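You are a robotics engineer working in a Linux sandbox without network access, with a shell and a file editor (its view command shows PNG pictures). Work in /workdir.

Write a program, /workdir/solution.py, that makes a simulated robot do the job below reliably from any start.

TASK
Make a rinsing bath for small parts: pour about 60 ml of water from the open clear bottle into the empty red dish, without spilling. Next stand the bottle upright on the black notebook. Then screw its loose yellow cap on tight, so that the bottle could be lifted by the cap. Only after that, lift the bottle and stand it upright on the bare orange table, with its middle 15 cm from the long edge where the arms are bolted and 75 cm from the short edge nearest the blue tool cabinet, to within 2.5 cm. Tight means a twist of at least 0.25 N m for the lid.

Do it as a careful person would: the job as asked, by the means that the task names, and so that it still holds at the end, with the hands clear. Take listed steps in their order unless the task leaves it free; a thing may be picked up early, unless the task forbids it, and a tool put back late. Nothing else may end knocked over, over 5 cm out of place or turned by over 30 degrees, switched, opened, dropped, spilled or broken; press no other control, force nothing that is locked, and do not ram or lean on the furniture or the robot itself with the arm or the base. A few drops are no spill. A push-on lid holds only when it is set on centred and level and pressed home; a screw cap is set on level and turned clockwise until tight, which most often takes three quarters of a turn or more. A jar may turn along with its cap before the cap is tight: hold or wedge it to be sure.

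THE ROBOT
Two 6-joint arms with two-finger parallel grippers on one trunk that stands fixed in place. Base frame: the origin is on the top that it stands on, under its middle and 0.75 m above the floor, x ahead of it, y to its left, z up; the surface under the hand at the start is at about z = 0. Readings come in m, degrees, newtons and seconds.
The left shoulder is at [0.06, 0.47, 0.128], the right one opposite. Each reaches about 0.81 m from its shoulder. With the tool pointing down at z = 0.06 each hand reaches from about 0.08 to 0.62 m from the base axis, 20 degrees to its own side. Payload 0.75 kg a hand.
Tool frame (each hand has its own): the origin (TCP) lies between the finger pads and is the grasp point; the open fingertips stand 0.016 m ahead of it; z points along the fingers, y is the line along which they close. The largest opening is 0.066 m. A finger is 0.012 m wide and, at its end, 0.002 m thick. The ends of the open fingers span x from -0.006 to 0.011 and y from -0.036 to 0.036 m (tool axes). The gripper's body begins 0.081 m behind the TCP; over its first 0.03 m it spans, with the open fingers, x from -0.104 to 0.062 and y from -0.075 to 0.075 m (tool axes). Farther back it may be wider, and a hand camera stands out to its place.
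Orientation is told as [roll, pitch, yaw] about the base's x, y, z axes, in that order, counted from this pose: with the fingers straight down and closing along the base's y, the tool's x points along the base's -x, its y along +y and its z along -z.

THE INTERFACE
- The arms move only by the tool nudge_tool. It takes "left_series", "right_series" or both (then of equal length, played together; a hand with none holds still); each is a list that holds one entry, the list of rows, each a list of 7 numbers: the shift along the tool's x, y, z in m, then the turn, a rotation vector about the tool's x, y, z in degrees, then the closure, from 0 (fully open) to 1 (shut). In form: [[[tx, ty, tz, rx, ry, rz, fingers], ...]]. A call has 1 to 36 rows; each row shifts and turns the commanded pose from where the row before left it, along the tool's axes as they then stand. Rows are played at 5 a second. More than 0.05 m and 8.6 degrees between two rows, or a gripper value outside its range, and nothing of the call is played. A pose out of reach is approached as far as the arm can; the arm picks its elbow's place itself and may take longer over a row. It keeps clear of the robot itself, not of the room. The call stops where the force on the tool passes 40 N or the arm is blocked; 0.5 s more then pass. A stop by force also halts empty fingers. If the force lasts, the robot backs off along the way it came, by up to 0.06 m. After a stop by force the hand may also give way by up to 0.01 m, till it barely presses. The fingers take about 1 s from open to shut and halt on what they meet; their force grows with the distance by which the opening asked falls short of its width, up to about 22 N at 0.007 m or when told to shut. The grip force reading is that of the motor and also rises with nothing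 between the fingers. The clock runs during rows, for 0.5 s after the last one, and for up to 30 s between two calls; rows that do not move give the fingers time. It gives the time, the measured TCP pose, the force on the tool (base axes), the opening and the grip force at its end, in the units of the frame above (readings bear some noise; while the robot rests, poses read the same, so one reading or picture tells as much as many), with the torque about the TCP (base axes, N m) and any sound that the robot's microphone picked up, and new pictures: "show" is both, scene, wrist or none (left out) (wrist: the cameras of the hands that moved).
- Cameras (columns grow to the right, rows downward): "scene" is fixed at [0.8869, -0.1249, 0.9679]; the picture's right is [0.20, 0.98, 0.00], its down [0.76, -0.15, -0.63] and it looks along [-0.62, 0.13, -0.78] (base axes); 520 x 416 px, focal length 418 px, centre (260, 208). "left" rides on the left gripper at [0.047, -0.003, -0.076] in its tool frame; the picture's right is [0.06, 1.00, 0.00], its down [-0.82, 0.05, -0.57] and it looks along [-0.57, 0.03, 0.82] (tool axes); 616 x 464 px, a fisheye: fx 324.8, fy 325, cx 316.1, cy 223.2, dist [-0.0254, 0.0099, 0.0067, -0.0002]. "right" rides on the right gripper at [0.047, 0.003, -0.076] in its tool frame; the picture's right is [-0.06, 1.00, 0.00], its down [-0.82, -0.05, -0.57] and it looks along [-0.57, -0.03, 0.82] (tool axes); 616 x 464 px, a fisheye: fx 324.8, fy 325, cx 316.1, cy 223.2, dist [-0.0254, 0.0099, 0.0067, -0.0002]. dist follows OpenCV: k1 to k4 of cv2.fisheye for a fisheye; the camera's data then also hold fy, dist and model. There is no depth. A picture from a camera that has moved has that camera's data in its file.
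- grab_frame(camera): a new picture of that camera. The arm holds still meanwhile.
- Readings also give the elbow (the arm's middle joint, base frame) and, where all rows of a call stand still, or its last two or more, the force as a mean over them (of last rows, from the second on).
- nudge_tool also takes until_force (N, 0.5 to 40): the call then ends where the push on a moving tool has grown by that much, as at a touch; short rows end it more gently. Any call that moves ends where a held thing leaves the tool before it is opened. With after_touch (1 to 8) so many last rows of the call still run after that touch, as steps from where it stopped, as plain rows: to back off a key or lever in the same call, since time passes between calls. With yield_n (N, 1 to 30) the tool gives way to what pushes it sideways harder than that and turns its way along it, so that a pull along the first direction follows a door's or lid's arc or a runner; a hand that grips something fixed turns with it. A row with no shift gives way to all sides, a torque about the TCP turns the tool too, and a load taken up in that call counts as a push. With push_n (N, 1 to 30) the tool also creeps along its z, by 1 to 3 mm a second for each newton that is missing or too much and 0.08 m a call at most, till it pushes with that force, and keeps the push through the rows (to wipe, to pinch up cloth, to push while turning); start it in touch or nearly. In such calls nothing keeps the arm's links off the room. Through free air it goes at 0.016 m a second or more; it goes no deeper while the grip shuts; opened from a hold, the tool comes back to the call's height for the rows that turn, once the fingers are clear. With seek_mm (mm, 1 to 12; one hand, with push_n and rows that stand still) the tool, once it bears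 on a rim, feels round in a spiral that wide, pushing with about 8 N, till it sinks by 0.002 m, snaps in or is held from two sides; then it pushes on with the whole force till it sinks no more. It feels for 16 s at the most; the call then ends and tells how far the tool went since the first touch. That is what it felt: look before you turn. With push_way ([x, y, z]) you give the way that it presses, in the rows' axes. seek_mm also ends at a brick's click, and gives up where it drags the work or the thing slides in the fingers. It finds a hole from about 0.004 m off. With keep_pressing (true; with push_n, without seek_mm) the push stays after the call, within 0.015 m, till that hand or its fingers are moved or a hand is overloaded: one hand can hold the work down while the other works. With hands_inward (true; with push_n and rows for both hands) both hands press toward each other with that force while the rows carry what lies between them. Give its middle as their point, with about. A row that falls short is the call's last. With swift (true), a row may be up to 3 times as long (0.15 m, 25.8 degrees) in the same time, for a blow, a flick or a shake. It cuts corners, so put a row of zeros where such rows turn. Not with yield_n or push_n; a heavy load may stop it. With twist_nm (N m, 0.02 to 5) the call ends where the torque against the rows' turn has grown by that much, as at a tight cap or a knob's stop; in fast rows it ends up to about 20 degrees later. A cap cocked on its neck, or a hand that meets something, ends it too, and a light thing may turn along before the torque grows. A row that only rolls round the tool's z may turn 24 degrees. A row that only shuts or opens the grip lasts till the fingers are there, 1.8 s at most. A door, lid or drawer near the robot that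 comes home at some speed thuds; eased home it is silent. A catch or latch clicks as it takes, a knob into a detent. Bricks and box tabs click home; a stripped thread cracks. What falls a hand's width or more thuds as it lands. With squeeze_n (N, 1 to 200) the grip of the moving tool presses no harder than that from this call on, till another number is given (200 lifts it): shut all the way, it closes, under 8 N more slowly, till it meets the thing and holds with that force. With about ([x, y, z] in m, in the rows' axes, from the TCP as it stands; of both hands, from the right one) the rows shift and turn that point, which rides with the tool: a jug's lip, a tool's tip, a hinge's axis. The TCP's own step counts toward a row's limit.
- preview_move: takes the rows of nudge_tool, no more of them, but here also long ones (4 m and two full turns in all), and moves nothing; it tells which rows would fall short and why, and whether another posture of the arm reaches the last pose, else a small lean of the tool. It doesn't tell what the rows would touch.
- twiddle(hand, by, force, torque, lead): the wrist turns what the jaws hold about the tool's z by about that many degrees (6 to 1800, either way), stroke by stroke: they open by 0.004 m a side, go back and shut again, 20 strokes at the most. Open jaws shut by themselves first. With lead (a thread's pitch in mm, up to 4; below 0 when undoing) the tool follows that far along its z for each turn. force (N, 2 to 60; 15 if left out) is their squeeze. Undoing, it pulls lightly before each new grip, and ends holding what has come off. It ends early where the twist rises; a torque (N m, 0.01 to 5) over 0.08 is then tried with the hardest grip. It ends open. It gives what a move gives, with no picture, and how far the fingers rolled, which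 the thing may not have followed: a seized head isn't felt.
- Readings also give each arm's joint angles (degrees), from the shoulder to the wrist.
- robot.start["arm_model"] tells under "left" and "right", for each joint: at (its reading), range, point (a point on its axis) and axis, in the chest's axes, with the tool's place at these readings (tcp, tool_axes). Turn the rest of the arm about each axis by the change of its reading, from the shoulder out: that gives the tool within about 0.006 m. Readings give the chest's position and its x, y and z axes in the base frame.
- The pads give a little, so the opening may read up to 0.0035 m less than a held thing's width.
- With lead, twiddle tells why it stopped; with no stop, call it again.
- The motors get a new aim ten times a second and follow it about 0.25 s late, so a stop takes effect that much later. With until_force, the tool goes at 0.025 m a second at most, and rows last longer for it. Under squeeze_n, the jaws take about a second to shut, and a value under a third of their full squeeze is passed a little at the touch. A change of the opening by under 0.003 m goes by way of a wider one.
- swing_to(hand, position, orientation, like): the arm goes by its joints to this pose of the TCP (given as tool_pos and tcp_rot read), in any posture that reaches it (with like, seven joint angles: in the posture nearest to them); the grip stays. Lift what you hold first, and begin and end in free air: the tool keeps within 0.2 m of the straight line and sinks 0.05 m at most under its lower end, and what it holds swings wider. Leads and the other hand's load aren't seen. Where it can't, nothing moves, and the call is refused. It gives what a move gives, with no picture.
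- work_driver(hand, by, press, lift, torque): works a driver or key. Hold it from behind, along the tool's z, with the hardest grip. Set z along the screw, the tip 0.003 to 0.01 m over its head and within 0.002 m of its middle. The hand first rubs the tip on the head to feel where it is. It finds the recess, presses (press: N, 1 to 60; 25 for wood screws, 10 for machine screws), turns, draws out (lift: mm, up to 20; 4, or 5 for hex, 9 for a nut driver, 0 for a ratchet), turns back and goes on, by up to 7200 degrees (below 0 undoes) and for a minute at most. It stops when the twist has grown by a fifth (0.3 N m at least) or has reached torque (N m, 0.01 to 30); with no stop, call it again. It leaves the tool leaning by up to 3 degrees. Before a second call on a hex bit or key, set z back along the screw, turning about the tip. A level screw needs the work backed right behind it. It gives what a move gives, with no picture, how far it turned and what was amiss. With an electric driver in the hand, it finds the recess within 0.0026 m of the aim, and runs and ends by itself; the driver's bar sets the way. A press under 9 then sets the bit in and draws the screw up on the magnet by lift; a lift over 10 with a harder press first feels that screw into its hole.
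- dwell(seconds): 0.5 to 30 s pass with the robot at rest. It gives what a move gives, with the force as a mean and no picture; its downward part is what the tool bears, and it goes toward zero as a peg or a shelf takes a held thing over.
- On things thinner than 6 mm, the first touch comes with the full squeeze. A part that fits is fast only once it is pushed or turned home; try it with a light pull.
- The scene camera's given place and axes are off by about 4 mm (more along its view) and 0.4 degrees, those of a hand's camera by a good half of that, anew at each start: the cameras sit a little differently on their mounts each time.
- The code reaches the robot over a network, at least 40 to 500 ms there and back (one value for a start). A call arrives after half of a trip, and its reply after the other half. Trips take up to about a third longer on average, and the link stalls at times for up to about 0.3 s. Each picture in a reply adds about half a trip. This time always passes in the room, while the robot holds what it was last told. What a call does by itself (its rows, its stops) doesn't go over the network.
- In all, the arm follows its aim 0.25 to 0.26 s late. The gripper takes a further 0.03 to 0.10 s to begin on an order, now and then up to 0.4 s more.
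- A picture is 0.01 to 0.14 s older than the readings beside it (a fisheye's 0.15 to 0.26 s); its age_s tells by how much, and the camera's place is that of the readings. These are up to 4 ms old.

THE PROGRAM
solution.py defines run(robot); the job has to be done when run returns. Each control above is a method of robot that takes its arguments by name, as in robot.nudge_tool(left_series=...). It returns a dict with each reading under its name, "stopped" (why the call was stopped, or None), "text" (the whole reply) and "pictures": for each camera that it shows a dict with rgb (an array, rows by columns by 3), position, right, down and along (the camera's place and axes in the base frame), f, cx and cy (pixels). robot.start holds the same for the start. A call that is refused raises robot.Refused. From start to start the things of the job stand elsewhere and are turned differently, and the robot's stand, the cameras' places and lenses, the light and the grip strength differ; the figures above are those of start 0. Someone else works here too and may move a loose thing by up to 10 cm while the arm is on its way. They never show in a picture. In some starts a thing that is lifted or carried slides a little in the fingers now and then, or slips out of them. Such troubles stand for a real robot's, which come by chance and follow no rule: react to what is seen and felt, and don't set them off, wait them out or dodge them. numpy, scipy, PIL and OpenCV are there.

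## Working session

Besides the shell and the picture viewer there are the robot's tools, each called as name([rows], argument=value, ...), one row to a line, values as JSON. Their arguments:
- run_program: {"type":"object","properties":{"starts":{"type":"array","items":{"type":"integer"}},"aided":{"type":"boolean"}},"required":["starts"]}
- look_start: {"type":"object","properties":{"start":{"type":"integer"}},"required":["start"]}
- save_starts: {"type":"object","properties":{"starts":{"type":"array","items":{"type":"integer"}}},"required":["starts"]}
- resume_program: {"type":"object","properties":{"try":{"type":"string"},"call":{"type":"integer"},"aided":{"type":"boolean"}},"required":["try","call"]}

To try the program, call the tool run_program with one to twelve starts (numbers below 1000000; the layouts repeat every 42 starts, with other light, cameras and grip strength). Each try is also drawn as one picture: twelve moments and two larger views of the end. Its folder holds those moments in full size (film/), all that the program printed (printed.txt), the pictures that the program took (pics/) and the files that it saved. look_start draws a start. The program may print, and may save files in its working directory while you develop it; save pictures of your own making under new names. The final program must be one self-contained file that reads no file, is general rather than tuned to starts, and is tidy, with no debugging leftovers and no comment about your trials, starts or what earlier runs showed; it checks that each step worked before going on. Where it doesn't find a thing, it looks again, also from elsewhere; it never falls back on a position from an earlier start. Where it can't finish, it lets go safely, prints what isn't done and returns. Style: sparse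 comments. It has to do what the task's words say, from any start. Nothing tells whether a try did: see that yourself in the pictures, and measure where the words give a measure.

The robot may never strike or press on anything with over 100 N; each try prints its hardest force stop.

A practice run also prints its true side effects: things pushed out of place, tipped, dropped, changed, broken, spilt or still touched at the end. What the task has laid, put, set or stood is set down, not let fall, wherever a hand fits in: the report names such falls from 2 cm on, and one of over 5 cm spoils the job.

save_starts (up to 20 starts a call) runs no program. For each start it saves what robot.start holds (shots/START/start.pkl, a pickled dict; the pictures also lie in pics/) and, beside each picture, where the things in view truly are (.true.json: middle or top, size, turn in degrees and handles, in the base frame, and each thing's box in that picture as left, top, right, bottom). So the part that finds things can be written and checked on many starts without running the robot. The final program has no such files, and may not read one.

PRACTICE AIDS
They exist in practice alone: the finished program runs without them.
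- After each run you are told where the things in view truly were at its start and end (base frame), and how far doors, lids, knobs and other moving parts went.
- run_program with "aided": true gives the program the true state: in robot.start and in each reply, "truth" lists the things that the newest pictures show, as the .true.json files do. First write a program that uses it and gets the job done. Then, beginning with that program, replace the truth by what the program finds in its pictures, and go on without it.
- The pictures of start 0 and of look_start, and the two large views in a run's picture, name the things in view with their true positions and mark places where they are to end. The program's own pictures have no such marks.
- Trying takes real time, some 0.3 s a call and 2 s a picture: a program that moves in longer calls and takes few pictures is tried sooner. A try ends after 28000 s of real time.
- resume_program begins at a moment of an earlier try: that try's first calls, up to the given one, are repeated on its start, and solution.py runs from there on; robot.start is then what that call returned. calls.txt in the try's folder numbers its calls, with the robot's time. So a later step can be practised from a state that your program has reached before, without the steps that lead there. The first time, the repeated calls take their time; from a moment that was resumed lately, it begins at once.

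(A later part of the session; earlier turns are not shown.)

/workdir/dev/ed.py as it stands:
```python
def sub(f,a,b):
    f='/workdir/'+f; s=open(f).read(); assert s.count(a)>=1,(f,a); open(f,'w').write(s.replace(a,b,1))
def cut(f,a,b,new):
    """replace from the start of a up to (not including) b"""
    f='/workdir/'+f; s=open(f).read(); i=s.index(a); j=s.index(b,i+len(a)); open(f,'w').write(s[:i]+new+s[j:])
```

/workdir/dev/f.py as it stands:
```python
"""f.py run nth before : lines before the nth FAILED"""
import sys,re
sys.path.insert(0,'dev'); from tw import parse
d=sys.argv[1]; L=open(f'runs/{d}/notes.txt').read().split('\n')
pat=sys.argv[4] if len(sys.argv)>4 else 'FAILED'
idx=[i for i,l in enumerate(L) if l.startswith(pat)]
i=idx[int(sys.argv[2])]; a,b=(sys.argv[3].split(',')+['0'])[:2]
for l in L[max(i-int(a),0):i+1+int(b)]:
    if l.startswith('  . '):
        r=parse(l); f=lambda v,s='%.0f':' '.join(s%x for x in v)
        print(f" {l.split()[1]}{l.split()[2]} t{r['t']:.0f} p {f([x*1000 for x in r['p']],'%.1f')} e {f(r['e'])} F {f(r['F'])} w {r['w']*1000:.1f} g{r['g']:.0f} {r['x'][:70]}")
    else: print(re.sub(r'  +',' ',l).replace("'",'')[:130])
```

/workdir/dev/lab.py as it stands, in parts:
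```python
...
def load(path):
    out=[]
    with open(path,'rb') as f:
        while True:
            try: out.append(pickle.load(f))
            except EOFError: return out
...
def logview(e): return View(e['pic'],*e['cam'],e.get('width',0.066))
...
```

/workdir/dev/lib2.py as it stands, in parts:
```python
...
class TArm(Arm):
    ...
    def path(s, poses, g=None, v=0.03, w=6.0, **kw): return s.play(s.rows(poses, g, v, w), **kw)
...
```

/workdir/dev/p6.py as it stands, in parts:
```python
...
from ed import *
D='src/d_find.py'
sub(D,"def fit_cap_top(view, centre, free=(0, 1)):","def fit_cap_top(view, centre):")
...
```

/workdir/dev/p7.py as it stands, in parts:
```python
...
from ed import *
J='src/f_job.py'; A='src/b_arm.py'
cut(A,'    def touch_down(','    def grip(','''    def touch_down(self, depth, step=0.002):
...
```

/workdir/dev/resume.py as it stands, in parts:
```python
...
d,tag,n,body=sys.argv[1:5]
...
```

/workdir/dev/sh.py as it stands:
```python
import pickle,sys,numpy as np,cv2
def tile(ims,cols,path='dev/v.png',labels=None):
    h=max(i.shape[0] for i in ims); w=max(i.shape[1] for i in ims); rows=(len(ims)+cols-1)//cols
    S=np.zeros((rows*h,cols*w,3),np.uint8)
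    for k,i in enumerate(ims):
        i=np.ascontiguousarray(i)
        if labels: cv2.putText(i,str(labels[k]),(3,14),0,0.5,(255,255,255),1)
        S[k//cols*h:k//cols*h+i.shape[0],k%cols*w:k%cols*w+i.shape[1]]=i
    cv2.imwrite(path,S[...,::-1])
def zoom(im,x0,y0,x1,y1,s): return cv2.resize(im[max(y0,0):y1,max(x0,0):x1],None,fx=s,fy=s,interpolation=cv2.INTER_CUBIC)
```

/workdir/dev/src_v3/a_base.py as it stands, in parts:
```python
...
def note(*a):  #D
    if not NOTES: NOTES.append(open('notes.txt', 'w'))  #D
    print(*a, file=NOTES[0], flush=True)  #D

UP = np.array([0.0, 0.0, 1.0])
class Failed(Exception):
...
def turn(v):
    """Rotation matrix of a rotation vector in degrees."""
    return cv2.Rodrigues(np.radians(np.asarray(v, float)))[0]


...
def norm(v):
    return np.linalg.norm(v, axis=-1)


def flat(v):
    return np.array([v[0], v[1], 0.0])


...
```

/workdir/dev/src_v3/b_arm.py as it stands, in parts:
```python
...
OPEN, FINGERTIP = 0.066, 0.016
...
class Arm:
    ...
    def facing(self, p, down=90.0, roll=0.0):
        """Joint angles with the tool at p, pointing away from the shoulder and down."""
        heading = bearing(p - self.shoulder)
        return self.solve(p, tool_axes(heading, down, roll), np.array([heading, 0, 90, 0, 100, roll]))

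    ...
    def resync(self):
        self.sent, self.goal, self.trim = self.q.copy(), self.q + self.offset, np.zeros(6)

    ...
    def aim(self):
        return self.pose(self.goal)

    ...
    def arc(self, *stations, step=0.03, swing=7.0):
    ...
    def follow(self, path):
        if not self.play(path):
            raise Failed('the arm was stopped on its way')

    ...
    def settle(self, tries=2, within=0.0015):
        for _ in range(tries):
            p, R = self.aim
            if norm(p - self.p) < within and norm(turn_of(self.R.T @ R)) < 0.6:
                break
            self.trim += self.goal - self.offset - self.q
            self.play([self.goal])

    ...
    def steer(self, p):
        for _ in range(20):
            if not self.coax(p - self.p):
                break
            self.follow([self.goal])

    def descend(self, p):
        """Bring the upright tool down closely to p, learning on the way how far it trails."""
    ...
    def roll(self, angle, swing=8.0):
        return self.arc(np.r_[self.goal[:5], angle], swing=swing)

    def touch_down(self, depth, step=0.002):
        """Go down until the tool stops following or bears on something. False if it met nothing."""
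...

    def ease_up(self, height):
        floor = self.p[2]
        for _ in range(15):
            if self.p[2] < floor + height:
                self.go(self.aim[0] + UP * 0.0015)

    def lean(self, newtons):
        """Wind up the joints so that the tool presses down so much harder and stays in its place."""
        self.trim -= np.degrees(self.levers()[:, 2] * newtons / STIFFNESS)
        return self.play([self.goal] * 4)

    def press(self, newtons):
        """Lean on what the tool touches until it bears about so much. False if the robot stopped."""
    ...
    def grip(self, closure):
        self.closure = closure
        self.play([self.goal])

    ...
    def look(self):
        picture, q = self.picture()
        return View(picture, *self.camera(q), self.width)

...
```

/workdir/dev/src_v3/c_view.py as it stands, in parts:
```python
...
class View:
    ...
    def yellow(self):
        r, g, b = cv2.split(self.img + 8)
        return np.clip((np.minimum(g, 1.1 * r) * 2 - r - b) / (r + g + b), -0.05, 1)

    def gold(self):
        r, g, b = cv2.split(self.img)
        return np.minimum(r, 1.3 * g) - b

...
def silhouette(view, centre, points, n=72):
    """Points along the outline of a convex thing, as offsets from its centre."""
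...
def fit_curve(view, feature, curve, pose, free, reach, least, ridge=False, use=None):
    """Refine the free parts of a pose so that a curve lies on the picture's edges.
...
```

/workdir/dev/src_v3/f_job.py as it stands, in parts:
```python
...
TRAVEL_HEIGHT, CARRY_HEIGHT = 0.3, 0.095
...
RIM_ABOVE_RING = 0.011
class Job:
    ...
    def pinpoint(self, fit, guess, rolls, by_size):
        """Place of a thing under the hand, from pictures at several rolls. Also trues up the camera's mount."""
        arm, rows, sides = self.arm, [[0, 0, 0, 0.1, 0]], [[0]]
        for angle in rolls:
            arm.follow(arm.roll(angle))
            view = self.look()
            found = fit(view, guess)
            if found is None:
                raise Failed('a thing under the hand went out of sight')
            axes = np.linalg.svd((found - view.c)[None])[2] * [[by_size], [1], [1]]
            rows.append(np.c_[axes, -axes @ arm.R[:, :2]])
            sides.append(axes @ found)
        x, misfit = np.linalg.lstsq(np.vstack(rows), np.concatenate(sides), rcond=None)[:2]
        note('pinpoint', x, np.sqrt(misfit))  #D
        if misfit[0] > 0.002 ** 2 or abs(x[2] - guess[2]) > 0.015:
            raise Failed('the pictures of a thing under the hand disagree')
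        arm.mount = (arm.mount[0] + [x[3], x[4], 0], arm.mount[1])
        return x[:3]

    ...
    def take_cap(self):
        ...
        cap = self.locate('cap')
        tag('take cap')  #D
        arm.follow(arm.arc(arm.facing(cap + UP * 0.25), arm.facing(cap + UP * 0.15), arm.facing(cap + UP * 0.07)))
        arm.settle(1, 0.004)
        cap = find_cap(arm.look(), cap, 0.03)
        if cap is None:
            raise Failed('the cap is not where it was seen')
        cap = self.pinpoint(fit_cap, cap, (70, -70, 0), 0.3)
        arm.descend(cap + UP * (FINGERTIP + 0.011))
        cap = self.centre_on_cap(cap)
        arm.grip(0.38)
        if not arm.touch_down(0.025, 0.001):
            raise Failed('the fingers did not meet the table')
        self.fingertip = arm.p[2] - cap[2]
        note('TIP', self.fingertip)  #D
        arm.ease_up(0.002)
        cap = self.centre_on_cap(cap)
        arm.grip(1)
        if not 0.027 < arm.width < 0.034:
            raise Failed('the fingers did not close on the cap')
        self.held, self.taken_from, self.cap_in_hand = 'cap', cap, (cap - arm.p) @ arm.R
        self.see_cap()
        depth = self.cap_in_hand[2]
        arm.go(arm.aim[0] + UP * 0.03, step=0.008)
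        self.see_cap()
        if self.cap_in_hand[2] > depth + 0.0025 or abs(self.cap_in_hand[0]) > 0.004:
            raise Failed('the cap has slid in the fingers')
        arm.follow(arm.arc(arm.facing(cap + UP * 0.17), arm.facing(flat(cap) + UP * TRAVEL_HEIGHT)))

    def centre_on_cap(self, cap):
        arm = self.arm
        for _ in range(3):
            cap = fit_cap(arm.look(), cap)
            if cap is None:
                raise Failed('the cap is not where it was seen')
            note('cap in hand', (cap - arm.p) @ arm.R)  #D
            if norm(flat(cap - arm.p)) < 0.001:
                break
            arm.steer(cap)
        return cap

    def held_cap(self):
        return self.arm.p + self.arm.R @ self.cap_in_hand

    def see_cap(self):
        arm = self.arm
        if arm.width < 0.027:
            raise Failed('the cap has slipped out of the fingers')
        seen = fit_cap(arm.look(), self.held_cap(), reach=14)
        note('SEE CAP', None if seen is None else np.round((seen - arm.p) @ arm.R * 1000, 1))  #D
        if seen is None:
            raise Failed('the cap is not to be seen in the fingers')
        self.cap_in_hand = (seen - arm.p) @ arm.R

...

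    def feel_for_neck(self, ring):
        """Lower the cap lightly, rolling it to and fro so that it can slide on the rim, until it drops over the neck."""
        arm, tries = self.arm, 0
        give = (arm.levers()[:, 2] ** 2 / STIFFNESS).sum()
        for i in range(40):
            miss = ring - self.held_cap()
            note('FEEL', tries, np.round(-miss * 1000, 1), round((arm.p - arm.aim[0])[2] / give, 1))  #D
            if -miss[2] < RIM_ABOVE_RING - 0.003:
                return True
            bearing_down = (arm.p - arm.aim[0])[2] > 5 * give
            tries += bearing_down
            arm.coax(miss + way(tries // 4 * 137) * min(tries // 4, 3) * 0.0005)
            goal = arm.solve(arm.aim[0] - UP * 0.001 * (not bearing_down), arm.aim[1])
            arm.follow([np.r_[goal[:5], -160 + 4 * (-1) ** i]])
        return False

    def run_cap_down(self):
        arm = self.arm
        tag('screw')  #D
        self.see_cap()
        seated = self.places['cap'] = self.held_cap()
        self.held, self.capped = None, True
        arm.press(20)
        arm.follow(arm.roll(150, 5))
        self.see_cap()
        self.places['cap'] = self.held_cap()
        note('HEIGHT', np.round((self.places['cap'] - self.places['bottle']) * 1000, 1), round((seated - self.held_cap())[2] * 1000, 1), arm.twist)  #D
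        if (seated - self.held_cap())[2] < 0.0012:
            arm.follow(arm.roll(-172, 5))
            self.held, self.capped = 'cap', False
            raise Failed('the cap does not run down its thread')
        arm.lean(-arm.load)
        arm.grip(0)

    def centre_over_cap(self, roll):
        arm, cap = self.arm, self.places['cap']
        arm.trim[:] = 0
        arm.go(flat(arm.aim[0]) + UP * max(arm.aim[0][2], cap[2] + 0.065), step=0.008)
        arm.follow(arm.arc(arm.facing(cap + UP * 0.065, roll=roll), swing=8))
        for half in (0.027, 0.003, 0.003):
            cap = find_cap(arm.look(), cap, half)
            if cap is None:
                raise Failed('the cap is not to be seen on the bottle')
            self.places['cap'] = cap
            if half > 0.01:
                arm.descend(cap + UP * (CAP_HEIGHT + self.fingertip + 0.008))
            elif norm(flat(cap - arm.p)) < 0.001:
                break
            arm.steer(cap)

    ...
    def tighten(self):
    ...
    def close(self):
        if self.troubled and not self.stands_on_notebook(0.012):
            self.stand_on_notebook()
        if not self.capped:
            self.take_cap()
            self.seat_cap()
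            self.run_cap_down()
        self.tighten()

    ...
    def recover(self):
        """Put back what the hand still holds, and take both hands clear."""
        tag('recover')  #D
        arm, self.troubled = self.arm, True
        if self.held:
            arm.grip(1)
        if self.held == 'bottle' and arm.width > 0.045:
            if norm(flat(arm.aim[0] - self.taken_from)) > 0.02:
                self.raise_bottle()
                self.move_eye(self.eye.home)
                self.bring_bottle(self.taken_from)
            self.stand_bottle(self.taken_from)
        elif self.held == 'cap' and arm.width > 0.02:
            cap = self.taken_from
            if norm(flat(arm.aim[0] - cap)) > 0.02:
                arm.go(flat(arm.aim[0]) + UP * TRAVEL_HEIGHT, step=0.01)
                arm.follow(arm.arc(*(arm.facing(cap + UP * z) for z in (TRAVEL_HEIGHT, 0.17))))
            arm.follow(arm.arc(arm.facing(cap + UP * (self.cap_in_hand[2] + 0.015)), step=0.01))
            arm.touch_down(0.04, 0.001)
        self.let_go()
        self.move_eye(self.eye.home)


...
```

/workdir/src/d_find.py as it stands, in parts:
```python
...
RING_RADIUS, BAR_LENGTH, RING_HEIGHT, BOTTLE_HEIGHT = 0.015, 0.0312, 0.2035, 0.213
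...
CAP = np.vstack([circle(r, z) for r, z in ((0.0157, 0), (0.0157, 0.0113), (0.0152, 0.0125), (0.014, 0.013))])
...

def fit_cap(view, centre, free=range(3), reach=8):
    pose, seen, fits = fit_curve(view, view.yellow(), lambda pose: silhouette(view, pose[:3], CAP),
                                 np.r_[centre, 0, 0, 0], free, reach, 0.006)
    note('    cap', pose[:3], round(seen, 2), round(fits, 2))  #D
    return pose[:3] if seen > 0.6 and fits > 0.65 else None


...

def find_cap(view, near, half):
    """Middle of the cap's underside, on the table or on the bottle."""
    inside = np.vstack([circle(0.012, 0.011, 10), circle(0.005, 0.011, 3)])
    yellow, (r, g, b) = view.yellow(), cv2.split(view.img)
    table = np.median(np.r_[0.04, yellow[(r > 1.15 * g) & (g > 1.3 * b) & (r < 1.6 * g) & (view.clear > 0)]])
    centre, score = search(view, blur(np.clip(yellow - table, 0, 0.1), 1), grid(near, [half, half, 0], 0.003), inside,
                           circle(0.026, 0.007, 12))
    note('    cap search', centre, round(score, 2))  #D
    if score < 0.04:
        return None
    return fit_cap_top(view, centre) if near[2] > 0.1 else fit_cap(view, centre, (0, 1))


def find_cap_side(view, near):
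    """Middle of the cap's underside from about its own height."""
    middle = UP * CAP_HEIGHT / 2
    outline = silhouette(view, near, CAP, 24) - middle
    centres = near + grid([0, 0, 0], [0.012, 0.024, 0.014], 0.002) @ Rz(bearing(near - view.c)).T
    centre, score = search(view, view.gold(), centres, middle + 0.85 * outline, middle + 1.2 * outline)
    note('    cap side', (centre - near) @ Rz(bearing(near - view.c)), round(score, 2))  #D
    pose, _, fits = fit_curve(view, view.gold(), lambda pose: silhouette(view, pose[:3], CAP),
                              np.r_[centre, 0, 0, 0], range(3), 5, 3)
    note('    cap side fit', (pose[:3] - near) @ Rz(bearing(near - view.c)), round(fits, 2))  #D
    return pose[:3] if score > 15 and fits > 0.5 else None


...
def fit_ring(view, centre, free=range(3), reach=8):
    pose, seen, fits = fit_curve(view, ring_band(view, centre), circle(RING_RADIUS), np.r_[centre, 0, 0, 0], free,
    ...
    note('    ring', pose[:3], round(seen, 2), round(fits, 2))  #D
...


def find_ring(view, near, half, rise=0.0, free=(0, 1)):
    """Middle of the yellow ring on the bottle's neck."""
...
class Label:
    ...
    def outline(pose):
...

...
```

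View /workdir/dev/v.png

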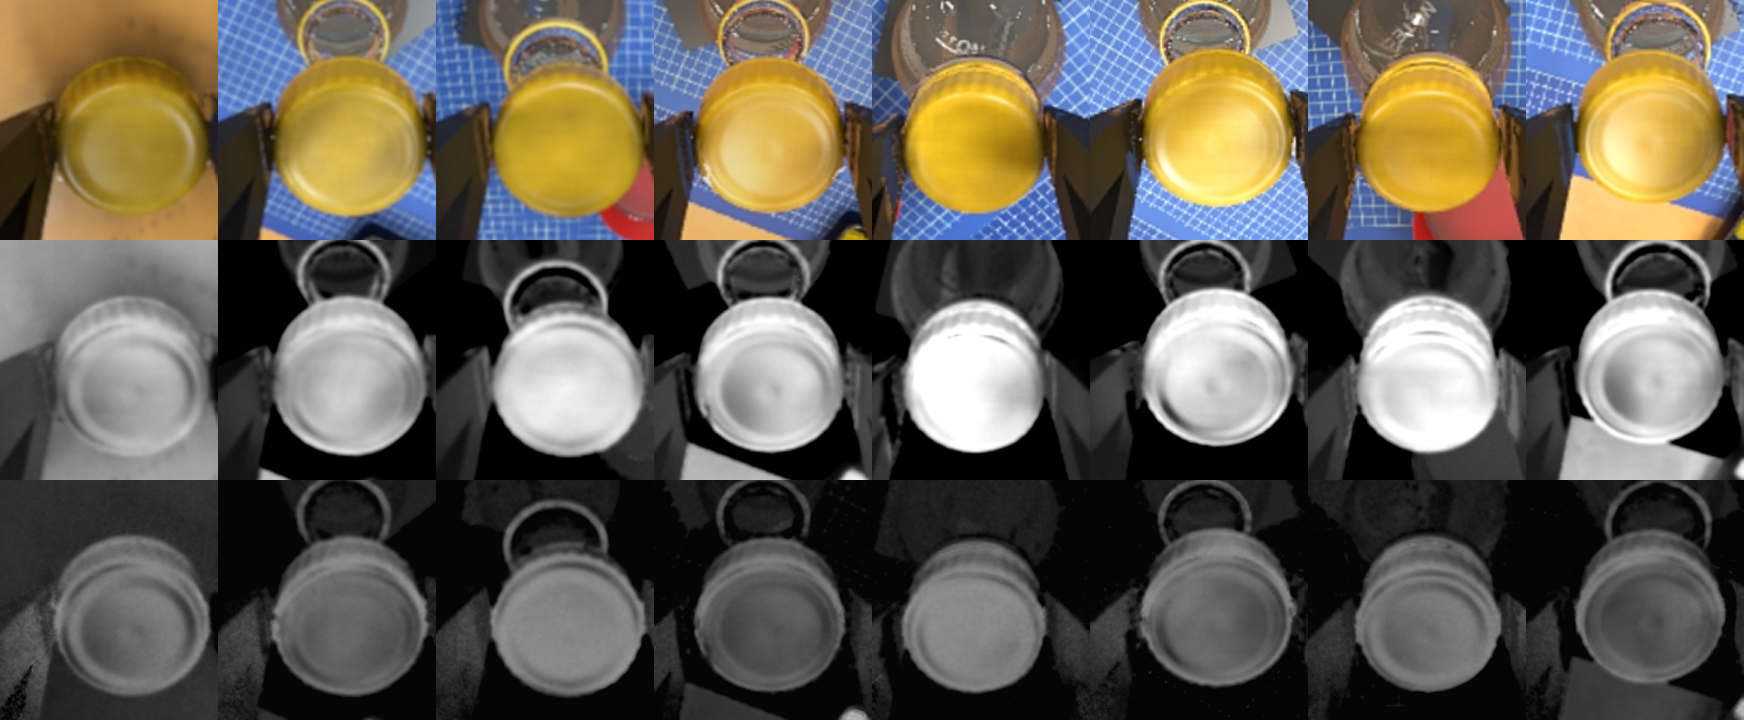

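```bash
cd /workdir; cat > dev/a11.py <<'E'
from lab import *
S=pickle.load(open('dev/held.pkl','rb'))
def feats(v):
    y=v.yellow(); g=v.gold()
    return {'y':(y,0.006),'yc':(np.minimum(y,0.1),0.006),'mix':(np.minimum(y,0.12)*np.clip(g,0,80)/80,0.006)}
last=None
for e in S:
    if not e['id'][0].startswith(('033','030')) or e['tag']=='screw': continue
    if e['id'][0]!=last: last=e['id'][0]; print(last); n=0
    n+=1
    if last not in('033_start12','030_start13') and n not in (1,2,3,5,6,7): continue
    v=logview(e); c=e['p']+e['R']@np.array([0,0,0.020]); s=''
    for k,(f,least) in feats(v).items():
        pose,seen,fits=fit_curve(v,f,lambda pose: silhouette(v,pose[:3],CAP),np.r_[c,0,0,0],range(3),14,least)
        s+=' | '+' '.join('%5.1f'%x for x in (pose[:3]-e['p'])@e['R']*1000)+' %.2f'%fits
    print('  %3d'%e['id'][1],e['tag'][:4],'%2d'%e['lid']['tilt'],s)
E
python dev/a11.py
```

```text
030_start0
   55 take  0  |   0.4   0.6  16.4 0.98 |   0.9   0.6  15.5 0.98 |   0.7   0.6  15.9 1.00
   56 take  1  |  -0.1   0.6  17.2 0.96 |   0.4   0.7  16.2 1.00 |   0.2   0.7  16.6 1.00
   57 take  0  |  -0.1   0.5  17.1 0.94 |   0.5   0.6  16.1 0.96 |   0.2   0.6  16.6 0.94
   59 seat  1  |  -0.2   0.7  17.2 0.94 |   0.2   0.7  16.6 0.91 |  -0.3   0.7  17.5 0.96
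   60 seat  1  |  -0.1   0.7  17.1 0.96 |   0.2   0.7  16.5 0.96 |  -0.3   0.6  17.4 0.94
   61 seat  1  |   0.1   0.8  16.6 0.83 |   0.4   0.8  16.1 0.87 |  -0.1   0.6  17.0 0.85
030_start13
   45 take  0  |   0.9   0.1  15.8 0.82 |   1.3   0.1  15.1 0.78 |   1.0   0.1  15.5 0.76
   46 take  1  |   0.5  -0.0  16.5 0.90 |   0.9  -0.0  15.6 0.92 |   0.7   0.1  16.1 0.90
   47 take  2  |   0.1  -0.0  20.0 0.91 |   0.6   0.0  19.1 0.93 |   0.4   0.1  19.5 0.96
   48 seat  2  |   0.0   0.1  20.3 0.94 |   0.1   0.0  20.0 0.79 |   0.0   0.2  20.0 0.79
   49 seat  2  |   0.1   0.1  20.0 0.92 |   0.3   0.1  19.4 0.92 |   0.1   0.2  19.8 0.83
   50 seat  2  |   0.1   0.1  20.1 0.92 |   0.2   0.1  19.9 0.79 |   0.1   0.3  19.8 0.79
   59 take  0  |  -0.1  -0.1  16.6 0.85 |   0.4  -0.0  15.8 0.88 |   0.1   0.0  16.3 0.87
   60 take  2  |  -0.5  -0.1  17.1 0.92 |  -0.0  -0.1  16.3 0.92 |  -0.3  -0.0  16.8 0.92
   61 take  1  |  -0.6  -0.1  21.1 0.91 |  -0.1  -0.0  20.2 0.93 |  -0.4  -0.0  20.7 0.94
   62 seat  0  |  -0.5  -0.2  24.2 0.95 |  -0.3  -0.2  23.6 0.95 |  -0.6  -0.1  24.2 0.91
   63 seat  0  |  -0.5  -0.2  24.1 0.96 |  -0.2  -0.2  23.4 0.93 |  -0.6  -0.1  24.1 0.89
030_start3
   61 take  0  |  -0.5   0.4  20.5 0.88 |  -0.1   0.5  19.9 0.94 |  -0.3   0.5  20.2 0.94
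   62 take  1  |  -1.0   0.4  21.3 0.96 |  -0.6   0.5  20.6 0.98 |  -0.8   0.5  20.9 0.98
   63 take  0  |  -1.0   0.4  21.2 0.96 |  -0.5   0.6  20.4 0.98 |  -0.7   0.6  20.8 0.98
   65 seat  0  |  -1.4   0.4  21.8 0.96 |  -1.2   0.5  21.5 0.96 |  -1.7   0.4  22.4 0.90
   66 seat  0  |  -1.3   0.4  21.8 0.96 |  -1.1   0.5  21.4 0.98 |  -1.6   0.4  22.3 0.88
   67 seat  1  |  -1.1   0.5  21.4 0.90 |  -0.9   0.5  21.0 0.90 |  -1.4   0.5  21.9 0.88
030_start6
   47 take  0  |  -0.6  -0.1  16.3 0.96 |  -0.1   0.0  15.4 0.93 |  -0.3  -0.0  15.8 0.96
   48 take  2  |  -1.1  -0.1  17.0 0.96 |  -0.6  -0.1  16.1 0.96 |  -0.8  -0.1  16.4 0.96
   49 take  0  |  -1.3  -0.1  17.2 0.92 |   3.8   2.7  11.2 0.24 |  -0.9  -0.0  16.6 0.89
   51 seat  1  |  -1.3  -0.2  17.2 0.91 |  -0.8  -0.3  16.2 0.83 |  -1.2  -0.3  16.9 0.91
   52 seat  3  |  -1.2  -0.1  17.1 0.98 |  -0.4   0.0  15.2 0.53 |  -1.1  -0.1  17.0 0.74
   53 seat  2  |  -1.9  -0.2  17.2 0.98 |  -1.6  -0.2  16.5 1.00 |  -1.9  -0.2  17.2 0.98
033_start10
   53 take  0  |   0.4   0.9  22.1 0.93 |   0.7   0.8  21.6 0.93 |   0.4   0.9  22.1 0.91
   54 take  0  |   0.2   0.8  22.4 0.93 |   0.5   0.7  21.9 0.89 |   0.3   0.9  22.3 0.93
   55 seat  2  |  -0.4   0.8  26.3 0.95 |  -0.2   0.8  25.9 0.96 |  -0.8   0.8  27.0 0.95
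   57 seat  2  |  -0.3   0.9  26.3 0.91 |  -0.0   1.0  25.7 0.91 |  -0.5   1.0  26.6 0.87
   58 seat  1  |  -0.1   1.1  26.0 0.78 |  -0.0   0.9  25.9 0.78 |  -0.4   1.0  26.6 0.78
   59 seat  3  |   0.2   0.8  25.8 0.91 |   0.4   0.8  25.3 0.91 |   0.1   0.9  25.9 0.93
033_start11
   45 take  0  |   2.1   0.9  20.7 0.91 |   2.4   0.9  20.0 0.91 |   2.2   0.9  20.4 0.91
   46 take  0  |   1.9   0.9  21.0 0.94 |   2.3   0.8  20.2 0.98 |   2.0   0.9  20.7 0.95
   47 seat  1  |   1.7   0.8  21.0 0.96 |   2.1   0.8  20.2 0.96 |   1.6   0.8  21.2 0.96
   49 seat  2  |   1.7   1.0  21.0 0.85 |   2.1   1.0  20.2 0.89 |   1.7   1.1  21.1 0.82
   50 seat  2  |   1.7   0.8  21.0 0.87 |   1.9   0.7  20.6 0.89 |   1.6   0.8  21.4 0.93
   51 seat  1  |   2.1   0.8  20.6 0.89 |   2.3   0.7  20.1 0.93 |   1.9   0.8  21.1 0.93
033_start12
   48 take  0  |   0.7   0.5  19.6 0.85 |   1.5   0.6  18.3 0.83 |   1.0   0.7  19.0 0.85
   49 take  0  |   0.5   0.4  20.1 0.87 |   1.1   0.4  18.9 0.89 |   0.8   0.5  19.5 0.89
   50 seat  1  |   0.3   0.5  20.2 0.96 |   0.6   0.6  19.5 0.92 |   0.2   0.6  20.3 0.92
   51 seat  1  |   0.2   0.5  20.2 0.96 |   0.6   0.6  19.5 0.96 |   0.2   0.7  20.3 0.87
   52 seat  3  |   0.3   0.6  20.4 0.87 |   0.6   0.5  19.8 0.87 |   0.2   0.7  20.6 0.87
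   53 seat  2  |   0.2   0.7  20.2 0.83 |   0.5   0.5  19.6 0.83 |   0.2   0.6  20.5 0.88
   54 seat  2  |   0.4   0.4  20.4 0.89 |   0.6   0.3  20.1 0.87 |   0.1   0.3  21.1 0.91
   55 seat  2  |   0.4   0.3  20.4 0.89 |   0.6   0.3  20.1 0.89 |   0.1   0.4  21.2 0.89
   67 take  0  |   0.0   0.6  20.7 0.89 |   0.6   0.6  19.6 0.96 |   0.3   0.6  20.2 0.89
   68 take  1  |  -0.3   0.6  21.2 0.94 |   0.4   0.6  20.1 0.96 |   0.1   0.6  20.6 0.98
   69 seat  9  |  -5.8   0.6  27.2 0.77 |  -1.9   1.0  21.9 0.82 |  -2.2   1.0  22.7 0.78
   70 seat  9  |  -1.9   1.0  22.0 0.84 |  -1.8   1.0  21.7 0.76 |  -2.2   1.1  22.6 0.75
   71 seat  9  |  -1.9   1.1  22.1 0.80 |  -1.8   1.0  21.9 0.75 |  -2.2   1.1  22.7 0.78
   72 seat  9  |  -6.1   0.7  27.5 0.75 |  -1.7   1.0  21.6 0.75 |  -5.6   0.7  27.1 0.75
   73 seat 11  |  -6.2   0.4  28.4 0.77 |  -1.6   0.8  22.1 0.79 |  -2.0   0.9  22.9 0.77
   74 seat 11  |  -6.3   0.4  28.4 0.79 |  -1.6   0.7  22.1 0.81 |  -2.0   0.8  22.9 0.77
   75 seat 10  |   0.5   1.2  19.0 0.67 |   0.8   1.1  18.5 0.62 |   0.8   1.3  18.8 0.67
033_start3
   48 take  0  |   1.0   0.4  25.8 0.91 |   1.5   0.5  25.1 0.94 |   1.3   0.5  25.4 0.95
   49 take  0  |   0.8   0.4  26.3 0.93 |   1.1   0.5  25.6 0.96 |   0.9   0.5  26.0 0.96
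   50 seat  0  |   0.4   0.5  26.7 0.91 |   0.6   0.5  26.4 0.93 |   0.1   0.4  27.4 0.89
   52 seat  1  |   0.5   0.6  26.6 0.91 |   0.7   0.6  26.1 0.93 |   0.3   0.5  27.1 0.89
   53 seat  2  |   0.4   0.6  26.8 0.91 |   0.7   0.5  26.2 0.91 |   0.2   0.5  27.3 0.89
   54 seat  2  |   0.9   0.4  26.2 0.93 |   1.1   0.5  25.8 0.93 |   0.6   0.5  26.6 0.95
033_start9
   51 take  0  |  -0.4   0.0  18.9 0.92 |  -0.1   0.1  18.4 0.94 |  -0.2   0.0  18.7 0.94
   52 take  0  |  -0.6   0.0  19.2 0.92 |  -0.3   0.0  18.8 0.94 |  -0.5   0.0  19.1 0.94
   53 seat  1  |  -0.7  -0.1  21.9 0.96 |  -0.6  -0.1  21.5 0.96 |  -1.0  -0.1  22.4 0.88
   55 seat  1  |  -0.7   0.0  21.9 0.92 |  -0.5   0.0  21.4 0.92 |  -0.9   0.1  22.3 0.92
   56 seat  1  |  -0.7   0.1  21.9 0.90 |  -0.6   0.0  21.5 0.96 |  -0.9   0.1  22.3 0.94
   57 seat  2  |  -0.4  -0.1  21.6 0.92 |  -0.3  -0.1  21.4 0.92 |  -0.6  -0.1  22.0 0.94
```

```bash
cd /workdir; for s in 3 9 10 11; do echo "-- $s"; python dev/f.py 033_start$s 0 7,14 TIP | grep -vE "pic|^ cap \[" | cut -c1-90; done
```

```text
-- 3
 1r t274 p 84.3 -295.4 26.4 e -0 -0 2 F -3 -1 2 w 40.9 g0 
 1r t275 p 84.3 -295.5 25.8 e -0 -0 1 F 1 -2 7 w 40.9 g0 
 1r t276 p 84.4 -295.1 25.7 e -0 -0 0 F -0 0 7 w 40.9 g0 
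 1r t276 p 84.4 -294.5 24.9 e -0 -1 0 F -1 0 8 w 40.9 g0 
 1r t277 p 84.4 -294.5 23.8 e -0 -1 0 F -2 0 8 w 40.9 g0 
 1r t278 p 84.5 -294.7 22.7 e -0 -1 0 F -0 -0 8 w 40.9 g0 
 1r t279 p 84.5 -294.8 22.3 e -0 -1 -0 F -1 0 18 w 40.9 g0 
TIP 0.02150123441925916
 1r t280 p 84.5 -294.9 22.3 e -0 -1 1 F -0 -1 7 w 40.9 g0 
 1r t281 p 84.5 -294.9 22.4 e -0 -1 3 F 1 2 0 w 40.9 g0 
 1r t282 p 84.1 -297.3 22.4 e 0 2 4 F 0 3 -5 w 41.3 g0 
 1r t283 p 83.8 -298.8 22.3 e 0 3 6 F 0 6 -7 w 41.3 g0 
 1r t284 p 83.8 -299.9 22.5 e 0 4 7 F -1 2 -9 w 41.3 g0 
 1r t284 p 83.6 -301.1 23.8 e 1 6 7 F 1 2 -12 w 41.3 g0 
 1r t285 p 83.3 -300.8 25.2 e 1 5 7 F 2 2 -11 w 41.3 g0 
cap in hand [-0.0064 0.0012 0.024 ]
 1r t286 p 83.4 -298.3 26.4 e 1 3 6 F 1 3 -7 w 41.3 g0 
 1r t287 p 83.2 -296.2 26.5 e 1 1 6 F 1 -2 -6 w 41.3 g0 
 1r t288 p 83.5 -294.9 27.0 e 1 -1 6 F -2 -2 -5 w 41.3 g0 
-- 9
 1r t284 p 82.6 -301.2 21.4 e 0 -1 -0 F -1 -1 8 w 40.9 g0 
 1r t284 p 82.5 -300.4 20.2 e 0 -2 0 F -0 -0 8 w 40.9 g0 
 1r t285 p 82.6 -300.8 19.4 e 0 -1 -0 F -0 -0 8 w 40.9 g0 
 1r t286 p 82.6 -300.6 18.4 e 0 -2 -0 F 0 0 8 w 40.9 g0 
 1r t287 p 82.5 -300.2 17.4 e 0 -2 -0 F -1 -0 8 w 40.9 g0 
 1r t288 p 82.5 -300.4 16.3 e 0 -2 -0 F -0 0 9 w 40.9 g0 
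 1r t288 p 82.5 -300.4 15.8 e 0 -2 -1 F -1 -2 16 w 40.9 g0 
TIP 0.014238577339929063
 1r t289 p 82.5 -300.4 15.8 e 0 -2 1 F 2 4 7 w 40.9 g0 
 1r t290 p 82.5 -300.4 15.9 e 0 -2 2 F 0 5 -2 w 40.9 g0 
 1r t291 p 82.2 -302.7 16.1 e 1 1 4 F -1 1 -5 w 40.9 g0 
 1r t292 p 81.9 -304.2 16.0 e 1 2 5 F 1 4 -9 w 40.9 g0 
 1r t293 p 81.8 -305.0 16.1 e 1 3 7 F -1 3 -10 w 40.9 g0 
 1r t293 p 81.7 -305.6 17.0 e 1 4 7 F 2 3 -10 w 40.9 g0 
 1r t294 p 81.1 -305.7 18.3 e 2 4 8 F 2 2 -12 w 40.9 g0 
cap in hand [-0.005 -0. 0.0162]
 1r t295 p 81.2 -304.9 19.1 e 2 3 7 F -2 3 -7 w 40.9 g0 
 1r t296 p 82.2 -302.6 20.0 e 1 0 6 F 3 7 -6 w 40.9 g0 
 1r t297 p 81.7 -301.4 20.3 e 1 -1 6 F 2 4 -4 w 40.9 g0 
 1r t298 p 82.0 -301.2 20.4 e 1 -1 5 F -1 2 -3 w 40.9 g0 
-- 10
 1r t279 p 87.0 -299.3 23.9 e 2 -0 -0 F -0 1 7 w 41.2 g0 
 1r t280 p 86.9 -299.1 22.8 e 2 -0 -0 F 0 1 8 w 41.2 g0 
 1r t281 p 86.9 -299.4 21.1 e 2 -0 0 F -1 -0 8 w 41.2 g0 
 1r t282 p 87.9 -299.8 19.9 e 1 0 1 F -1 1 7 w 41.2 g0 
 1r t282 p 87.8 -299.9 19.7 e 1 0 -0 F 2 -1 11 w 41.2 g0 
 1r t283 p 87.7 -299.9 19.7 e 1 0 -1 F 2 -1 14 w 41.1 g0 
 1r t284 p 87.8 -299.8 19.6 e 1 0 -2 F -1 -4 28 w 40.9 g0 
TIP 0.018304194993098974
 1r t285 p 87.8 -299.9 19.6 e 1 0 -0 F 2 -4 19 w 40.9 g0 
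 1r t286 p 87.8 -299.9 19.6 e 1 0 1 F 1 -2 10 w 41.2 g0 
 1r t286 p 87.6 -300.6 19.7 e 1 1 2 F -0 -3 -3 w 40.8 g0 
 1r t287 p 86.8 -301.2 19.6 e 2 2 4 F 1 2 -6 w 40.8 g0 
 1r t288 p 86.7 -302.2 19.7 e 2 3 5 F 1 4 -9 w 40.8 g0 
 1r t289 p 86.1 -303.9 20.6 e 2 4 6 F 1 1 -11 w 40.8 g0 
 1r t290 p 85.8 -304.0 21.9 e 3 4 6 F -0 1 -10 w 40.8 g0 
cap in hand [-0.0054 -0.0008 0.0205]
 1r t290 p 86.8 -301.5 22.8 e 2 2 5 F 1 -1 -5 w 40.8 g0 
 1r t291 p 87.1 -300.3 22.8 e 1 1 5 F -1 -2 -3 w 40.8 g0 
 1r t292 p 87.5 -299.9 23.0 e 1 0 5 F -1 -2 -4 w 40.8 g0 
 1r t293 p 88.4 -299.7 23.1 e 0 0 5 F -1 0 -8 w 40.8 g0 
-- 11
 1r t276 p 88.9 -301.1 22.9 e 0 1 -1 F 2 2 8 w 41.1 g0 
 1r t276 p 88.9 -300.6 21.9 e 0 1 -1 F 0 2 9 w 41.1 g0 
 1r t277 p 88.8 -300.5 20.8 e 0 0 -1 F 0 2 8 w 41.1 g0 
 1r t278 p 89.1 -299.8 19.6 e -0 -0 -0 F 0 2 8 w 41.1 g0 
 1r t279 p 89.0 -300.1 19.4 e -0 0 -1 F -0 1 7 w 41.1 g0 
 1r t280 p 89.0 -299.9 18.4 e -0 -0 -1 F 0 3 8 w 41.1 g0 
 1r t281 p 89.0 -300.1 18.0 e -0 0 -2 F 2 1 17 w 41.1 g0 
TIP 0.017630083587289336
 1r t282 p 89.0 -300.1 18.0 e -0 0 -0 F 2 4 8 w 41.1 g0 
 1r t283 p 89.0 -300.1 18.0 e -0 0 1 F 2 5 1 w 41.1 g0 
 1r t284 p 89.0 -301.0 17.9 e -0 1 3 F 1 5 -3 w 41.1 g0 
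 1r t285 p 88.3 -302.4 18.8 e 1 2 3 F 1 7 -7 w 41.1 g0 
 1r t286 p 88.3 -303.4 19.4 e 1 3 4 F -1 7 -8 w 41.1 g0 
 1r t287 p 88.4 -303.9 20.1 e 1 4 5 F -1 5 -9 w 41.1 g0 
cap in hand [-0.0036 0.0008 0.0194]
 1r t288 p 88.1 -303.7 20.3 e 1 4 5 F 2 3 -6 w 41.1 g0 
 1r t289 p 87.9 -303.0 20.4 e 1 3 5 F 1 2 -4 w 41.1 g0 
 1r t290 p 88.6 -299.8 20.8 e 0 -0 4 F 2 4 -5 w 41.1 g0 
```

```bash
cd /workdir; cat > /tmp/e.py <<'E'
import sys; sys.path.insert(0,'/workdir/dev')
from ed import *
cut('src/d_find.py',"def fit_cap(view","def find_cap(view",'''def cap_outline(view):
    return lambda pose: silhouette(view, pose[:3], CAP)


def fit_cap(view, centre, free=range(3), reach=8):
    # Off the table, the ceiling hides the inner edge between the cap's top and its paler wall.
    yellow = np.minimum(view.yellow(), 0.1 if centre[2] > RING_HEIGHT else 1)
    pose, seen, fits = fit_curve(view, yellow, cap_outline(view), np.r_[centre, 0, 0, 0], free, reach, 0.006)
    note('    cap', pose[:3], round(seen, 2), round(fits, 2))  #D
    return pose[:3] if seen > 0.6 and fits > 0.6 else None


def fit_cap_top(view, centre, free=(0, 1)):
    """The cap on the bottle, by the upper part of its outline."""
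    pose, seen, fits = fit_curve(view, view.yellow(), cap_outline(view), np.r_[centre, 0, 0, 0], free, 10, 0.006,
                                 use=lambda points: points[:, 2] > centre[2] + 0.006)
    note('    cap top', pose[:3], round(seen, 2), round(fits, 2))  #D
    return pose[:3] if seen > 0.25 and fits > 0.45 else None


''')
sub('src/d_find.py',"""    pose, _, fits = fit_curve(view, view.gold(), lambda pose: silhouette(view, pose[:3], CAP),
                              np.r_[centre, 0, 0, 0], range(3), 5, 3)""","""    pose, _, fits = fit_curve(view, view.gold(), cap_outline(view), np.r_[centre, 0, 0, 0], range(3), 5, 3)""")
cut('src/b_arm.py',"    def ease_up(self","    def lean(self",'''    def creep_to(self, height):
        for _ in range(20):
            if self.p[2] > height:
                self.go(self.aim[0] - UP * 0.0008)

''')
sub('src/f_job.py',"""            arm.follow(arm.roll(angle))
            view = self.look()""","""            arm.follow(arm.roll(angle))
            arm.settle(2, 0.004)
            view = self.look()""")
cut('src/f_job.py',"        arm.descend(cap + UP * (FINGERTIP + 0.011))","    def centre_on_cap(",'''        arm.descend(cap + UP * (FINGERTIP + 0.011))
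        cap = self.centre_on_cap(cap)
        arm.grip(0.38)
        if not arm.touch_down(0.025, 0.001):
            raise Failed('the fingers did not meet the table')
        self.fingertip = arm.p[2] - cap[2]
        note('TIP', self.fingertip)  #D
        arm.descend(cap + UP * (self.fingertip + 0.006))
        cap = self.centre_on_cap(cap)
        arm.creep_to(cap[2] + self.fingertip + 0.0016)
        arm.grip(1)
        if not 0.027 < arm.width < 0.034:
            raise Failed('the fingers did not close on the cap')
        self.held, self.taken_from, self.cap_in_hand = 'cap', cap, (cap - arm.p) @ arm.R
        self.see_cap()
        arm.go(arm.aim[0] + UP * 0.03, step=0.008)
        if self.see_cap() > 0.002 or abs(self.cap_in_hand[0]) > 0.004:
            raise Failed('the cap has slid in the fingers')
        arm.follow(arm.arc(arm.facing(cap + UP * 0.17), arm.facing(flat(cap) + UP * TRAVEL_HEIGHT)))

''')
cut('src/f_job.py',"    def see_cap(self","    def feel_for_neck(",'''    def see_cap(self, on_neck=False):
        """Look how the cap sits in the fingers. Gives how far it has slid since the last look."""
        arm, before = self.arm, self.held_cap()
        if arm.width < 0.027:
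            raise Failed('the cap has slipped out of the fingers')
        seen = fit_cap_top(arm.look(), before, [2]) if on_neck else fit_cap(arm.look(), before, reach=14)
        note('SEE CAP', None if seen is None else np.round((seen - arm.p) @ arm.R * 1000, 1))  #D
        if seen is None:
            raise Failed('the cap is not to be seen in the fingers')
        self.cap_in_hand = (seen - arm.p) @ arm.R
        return norm(seen - before)

    def put_cap_on(self):
        arm, ring = self.arm, self.places['bottle']
        tag('seat cap')  #D
        arm.follow(arm.arc(arm.facing(ring + UP * 0.09, roll=80)))
        arm.settle(1, 0.004)
        slid = self.see_cap()
        for attempt in range(4):
            ring = find_ring(self.look(), ring, 0.03)
            if ring is None:
                raise Failed('the bottle is not where it was seen')
            arm.go(ring + UP * (0.045 + self.cap_in_hand[2]), step=0.01)
            ring = self.places['bottle'] = self.pinpoint(fit_ring, ring, (80, -40, -160), 0)
            tag('on neck')  #D
            if max(slid, self.see_cap()) > 0.0015 or attempt:
                self.level_cap(ring)
            if self.seat_cap(ring) and self.run_cap_down():
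                return
            arm.go(flat(arm.aim[0]) + UP * (ring[2] + 0.08), step=0.008)
            self.see_cap()
        raise Failed('the cap does not go on')

    def level_cap(self, ring):
        """Press the cap on the neck's rim, off its middle, which sets it level in the fingers."""
        arm = self.arm
        note('LEVEL')  #D
        arm.descend(ring + UP * (RIM_ABOVE_RING + 0.007) + arm.R @ ([0, 0.006, 0] - self.cap_in_hand))
        if arm.touch_down(0.015, 0.0015):
            arm.press(15)
        arm.look()  #D
        arm.trim[:] = 0
        arm.go(ring + UP * (0.045 + self.cap_in_hand[2]), step=0.008)
        self.see_cap()

    def seat_cap(self, ring):
        arm = self.arm
        arm.descend(ring + UP * (RIM_ABOVE_RING + 0.005) - arm.R @ self.cap_in_hand)
        seen = fit_ring(self.look(), ring, (0, 1), 5)
        ring = ring if seen is None else seen
        arm.steer(ring - arm.R @ self.cap_in_hand)
        return self.feel_for_neck(ring) and arm.touch_down(0.012, 0.0015)

''')
cut('src/f_job.py',"    def run_cap_down(self","    def centre_over_cap(",'''    def run_cap_down(self):
        """Turn the seated cap by most of a turn. False, with the cap turned back, if the thread did not draw it down."""
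        arm = self.arm
        tag('screw')  #D
        arm.press(14)
        self.see_cap(on_neck=True)
        seated = self.places['cap'] = self.held_cap()
        self.held, self.capped = None, True
        for angle in (-60, 45, 150):
            arm.follow(arm.roll(angle, 5))
            arm.press(14)
        self.see_cap(on_neck=True)
        self.places['cap'] = self.held_cap()
        note('HEIGHT', np.round((self.places['cap'] - self.places['bottle']) * 1000, 1), round((seated - self.held_cap())[2] * 1000, 1), arm.twist)  #D
        if (seated - self.held_cap())[2] < 0.0012:
            arm.follow(arm.roll(-172, 5))
            self.held, self.capped = 'cap', False
        arm.lean(-arm.load)
        if self.capped:
            arm.grip(0)
        return self.capped

''')
sub('src/f_job.py',"""            self.seat_cap()
            self.run_cap_down()
""","""            self.put_cap_on()
""")
sub('src/f_job.py',"""            cap = self.taken_from
""","""            cap = self.places['cap'] = self.taken_from
""")
E
python /tmp/e.py
cat > dev/x20.py <<'E'
def go(job):
    arm = job.arm; arm.resync()
    ring = job.places['bottle']
    job.put_cap_on()
    job.tighten()
    print(job.twist)
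E
python dev/resume.py 033_start12 "seat cap" 1 dev/x20.py; awk '$2>412 && $2<428' runs/033_start12/calls.txt | cut -c1-70
```

```text
1370 lines
try 033_start12 call 275 t 418.0
271 413.2 s nudge_tool
272 413.4 s grab_frame
273 415.0 s nudge_tool
274 415.2 s grab_frame
275 418.0 s nudge_tool
276 422.9 s nudge_tool
277 423.8 s nudge_tool
278 424.0 s grab_frame
279 424.2 s grab_frame
280 425.4 s nudge_tool
281 426.3 s nudge_tool
282 426.5 s grab_frame
```

resume_program(try="033_start12", call=277, aided=true)

```text
start 12: the program ran to its end; ended at 776 s after 317 calls; force stops 5, the hardest at 42 N; side effects: none; picture: runs/036_start12/film.png
truly, at the start (base frame, m): water bottle middle [0.118, -0.082, 0.107], turned -144.0 degrees; red parts dish middle [0.298, -0.404, 0.023], turned -91.0 degrees; notebook middle [0.471, -0.307, 0.013], turned -108.0 degrees; table front strip top [0.04, 0.15, 0.0], turned -90.0 degrees; front port wheel middle [0.455, 0.376, 0.144], turned to -0.0 degrees (shut 0.0, open 360.0); mouse cord middle [0.387, 0.45, 0.006]; mouse scroll wheel middle [0.365, 0.244, 0.025], turned to 0.0 degrees (shut 0.0, open 360.0); pliers middle [0.29, -0.678, 0.008], turned -10.0 degrees; rear port wheel middle [0.404, -0.09, 0.178], turned to -0.0 degrees (shut 0.0, open 360.0); pendant reverse key middle [0.306, 0.741, 0.033], slid to -0.0 (shut 0.0, open 0.002); small cutting mat middle [0.49, -0.276, 0.005], turned -89.0 degrees; computer mouse middle [0.357, 0.213, 0.019], turned -106.0 degrees; lid middle [0.08, -0.3, 0.007], turned -90.0 degrees; pendant power knob middle [0.258, 0.764, 0.037], turned to 0.0 degrees (shut 0.0, open 90.0); pendant spin key middle [0.302, 0.77, 0.033], slid to -0.0 (shut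 0.0, open 0.002); radio pendant middle [0.327, 0.774, 0.015], turned -82.0 degrees
truly, at the end (base frame, m): water bottle middle [0.455, -0.309, 0.125], turned 147.0 degrees; red parts dish middle [0.297, -0.404, 0.023], turned -91.0 degrees; notebook middle [0.467, -0.307, 0.013], turned -108.0 degrees; table front strip top [0.04, 0.15, 0.0], turned -90.0 degrees; lid middle [0.455, -0.309, 0.23], turned 0.0 degrees; rear port wheel middle [0.404, -0.09, 0.178], turned to -0.0 degrees (shut 0.0, open 360.0); front port wheel middle [0.455, 0.376, 0.144], turned to -0.0 degrees (shut 0.0, open 360.0); small cutting mat middle [0.489, -0.276, 0.005], turned -89.0 degrees; large cutting mat middle [0.625, -0.259, 0.002], turned -89.0 degrees; mouse cord middle [0.387, 0.45, 0.006]; red wire spool middle [0.617, -0.097, 0.046], turned -90.0 degrees; mouse scroll wheel middle [0.365, 0.244, 0.025], turned to 0.0 degrees (shut 0.0, open 360.0); short cross screwdriver middle [0.696, -0.527, 0.017], turned -2.0 degrees; pendant reverse key middle [0.306, 0.741, 0.033], slid to -0.0 (shut 0.0, open 0.002); red stop button middle [0.648, 0.003, 0.422], slid to 0.0 (shut 0.0, open 0.006); computer mouse middle [0.357, 0.213, 0.019], turned -106.0 degrees
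truly, parts that move: front port wheel turns from 0 (shut) to 360 (open) degrees: -0 at the start, -0 to -0 on the way, -0 at the end; mouse scroll wheel turns from 0 (shut) to 360 (open) degrees: 0 at the start, 0 to 0 on the way, 0 at the end; rear port wheel turns from 0 (shut) to 360 (open) degrees: -0 at the start, -0 to -0 on the way, -0 at the end; pendant reverse key slides from 0 (shut) to 2 (open) mm: -0 at the start, -0 to -0 on the way, -0 at the end; pendant power knob turns from 0 (shut) to 90 (open) degrees: 0 at the start, 0 to 0 on the way, 0 at the end; pendant spin key slides from 0 (shut) to 2 (open) mm: -0 at the start, -0 to -0 on the way, -0 at the end; pendant forward key slides from 0 (shut) to 2 (open) mm: -0 at the start, -0 to -0 on the way, -0 at the end; battery isolator knob turns from 0 (shut) to 90 (open) degrees: 90 at the start, 90 to 90 on the way, 90 at the end
FAILED the cap is not tight
```

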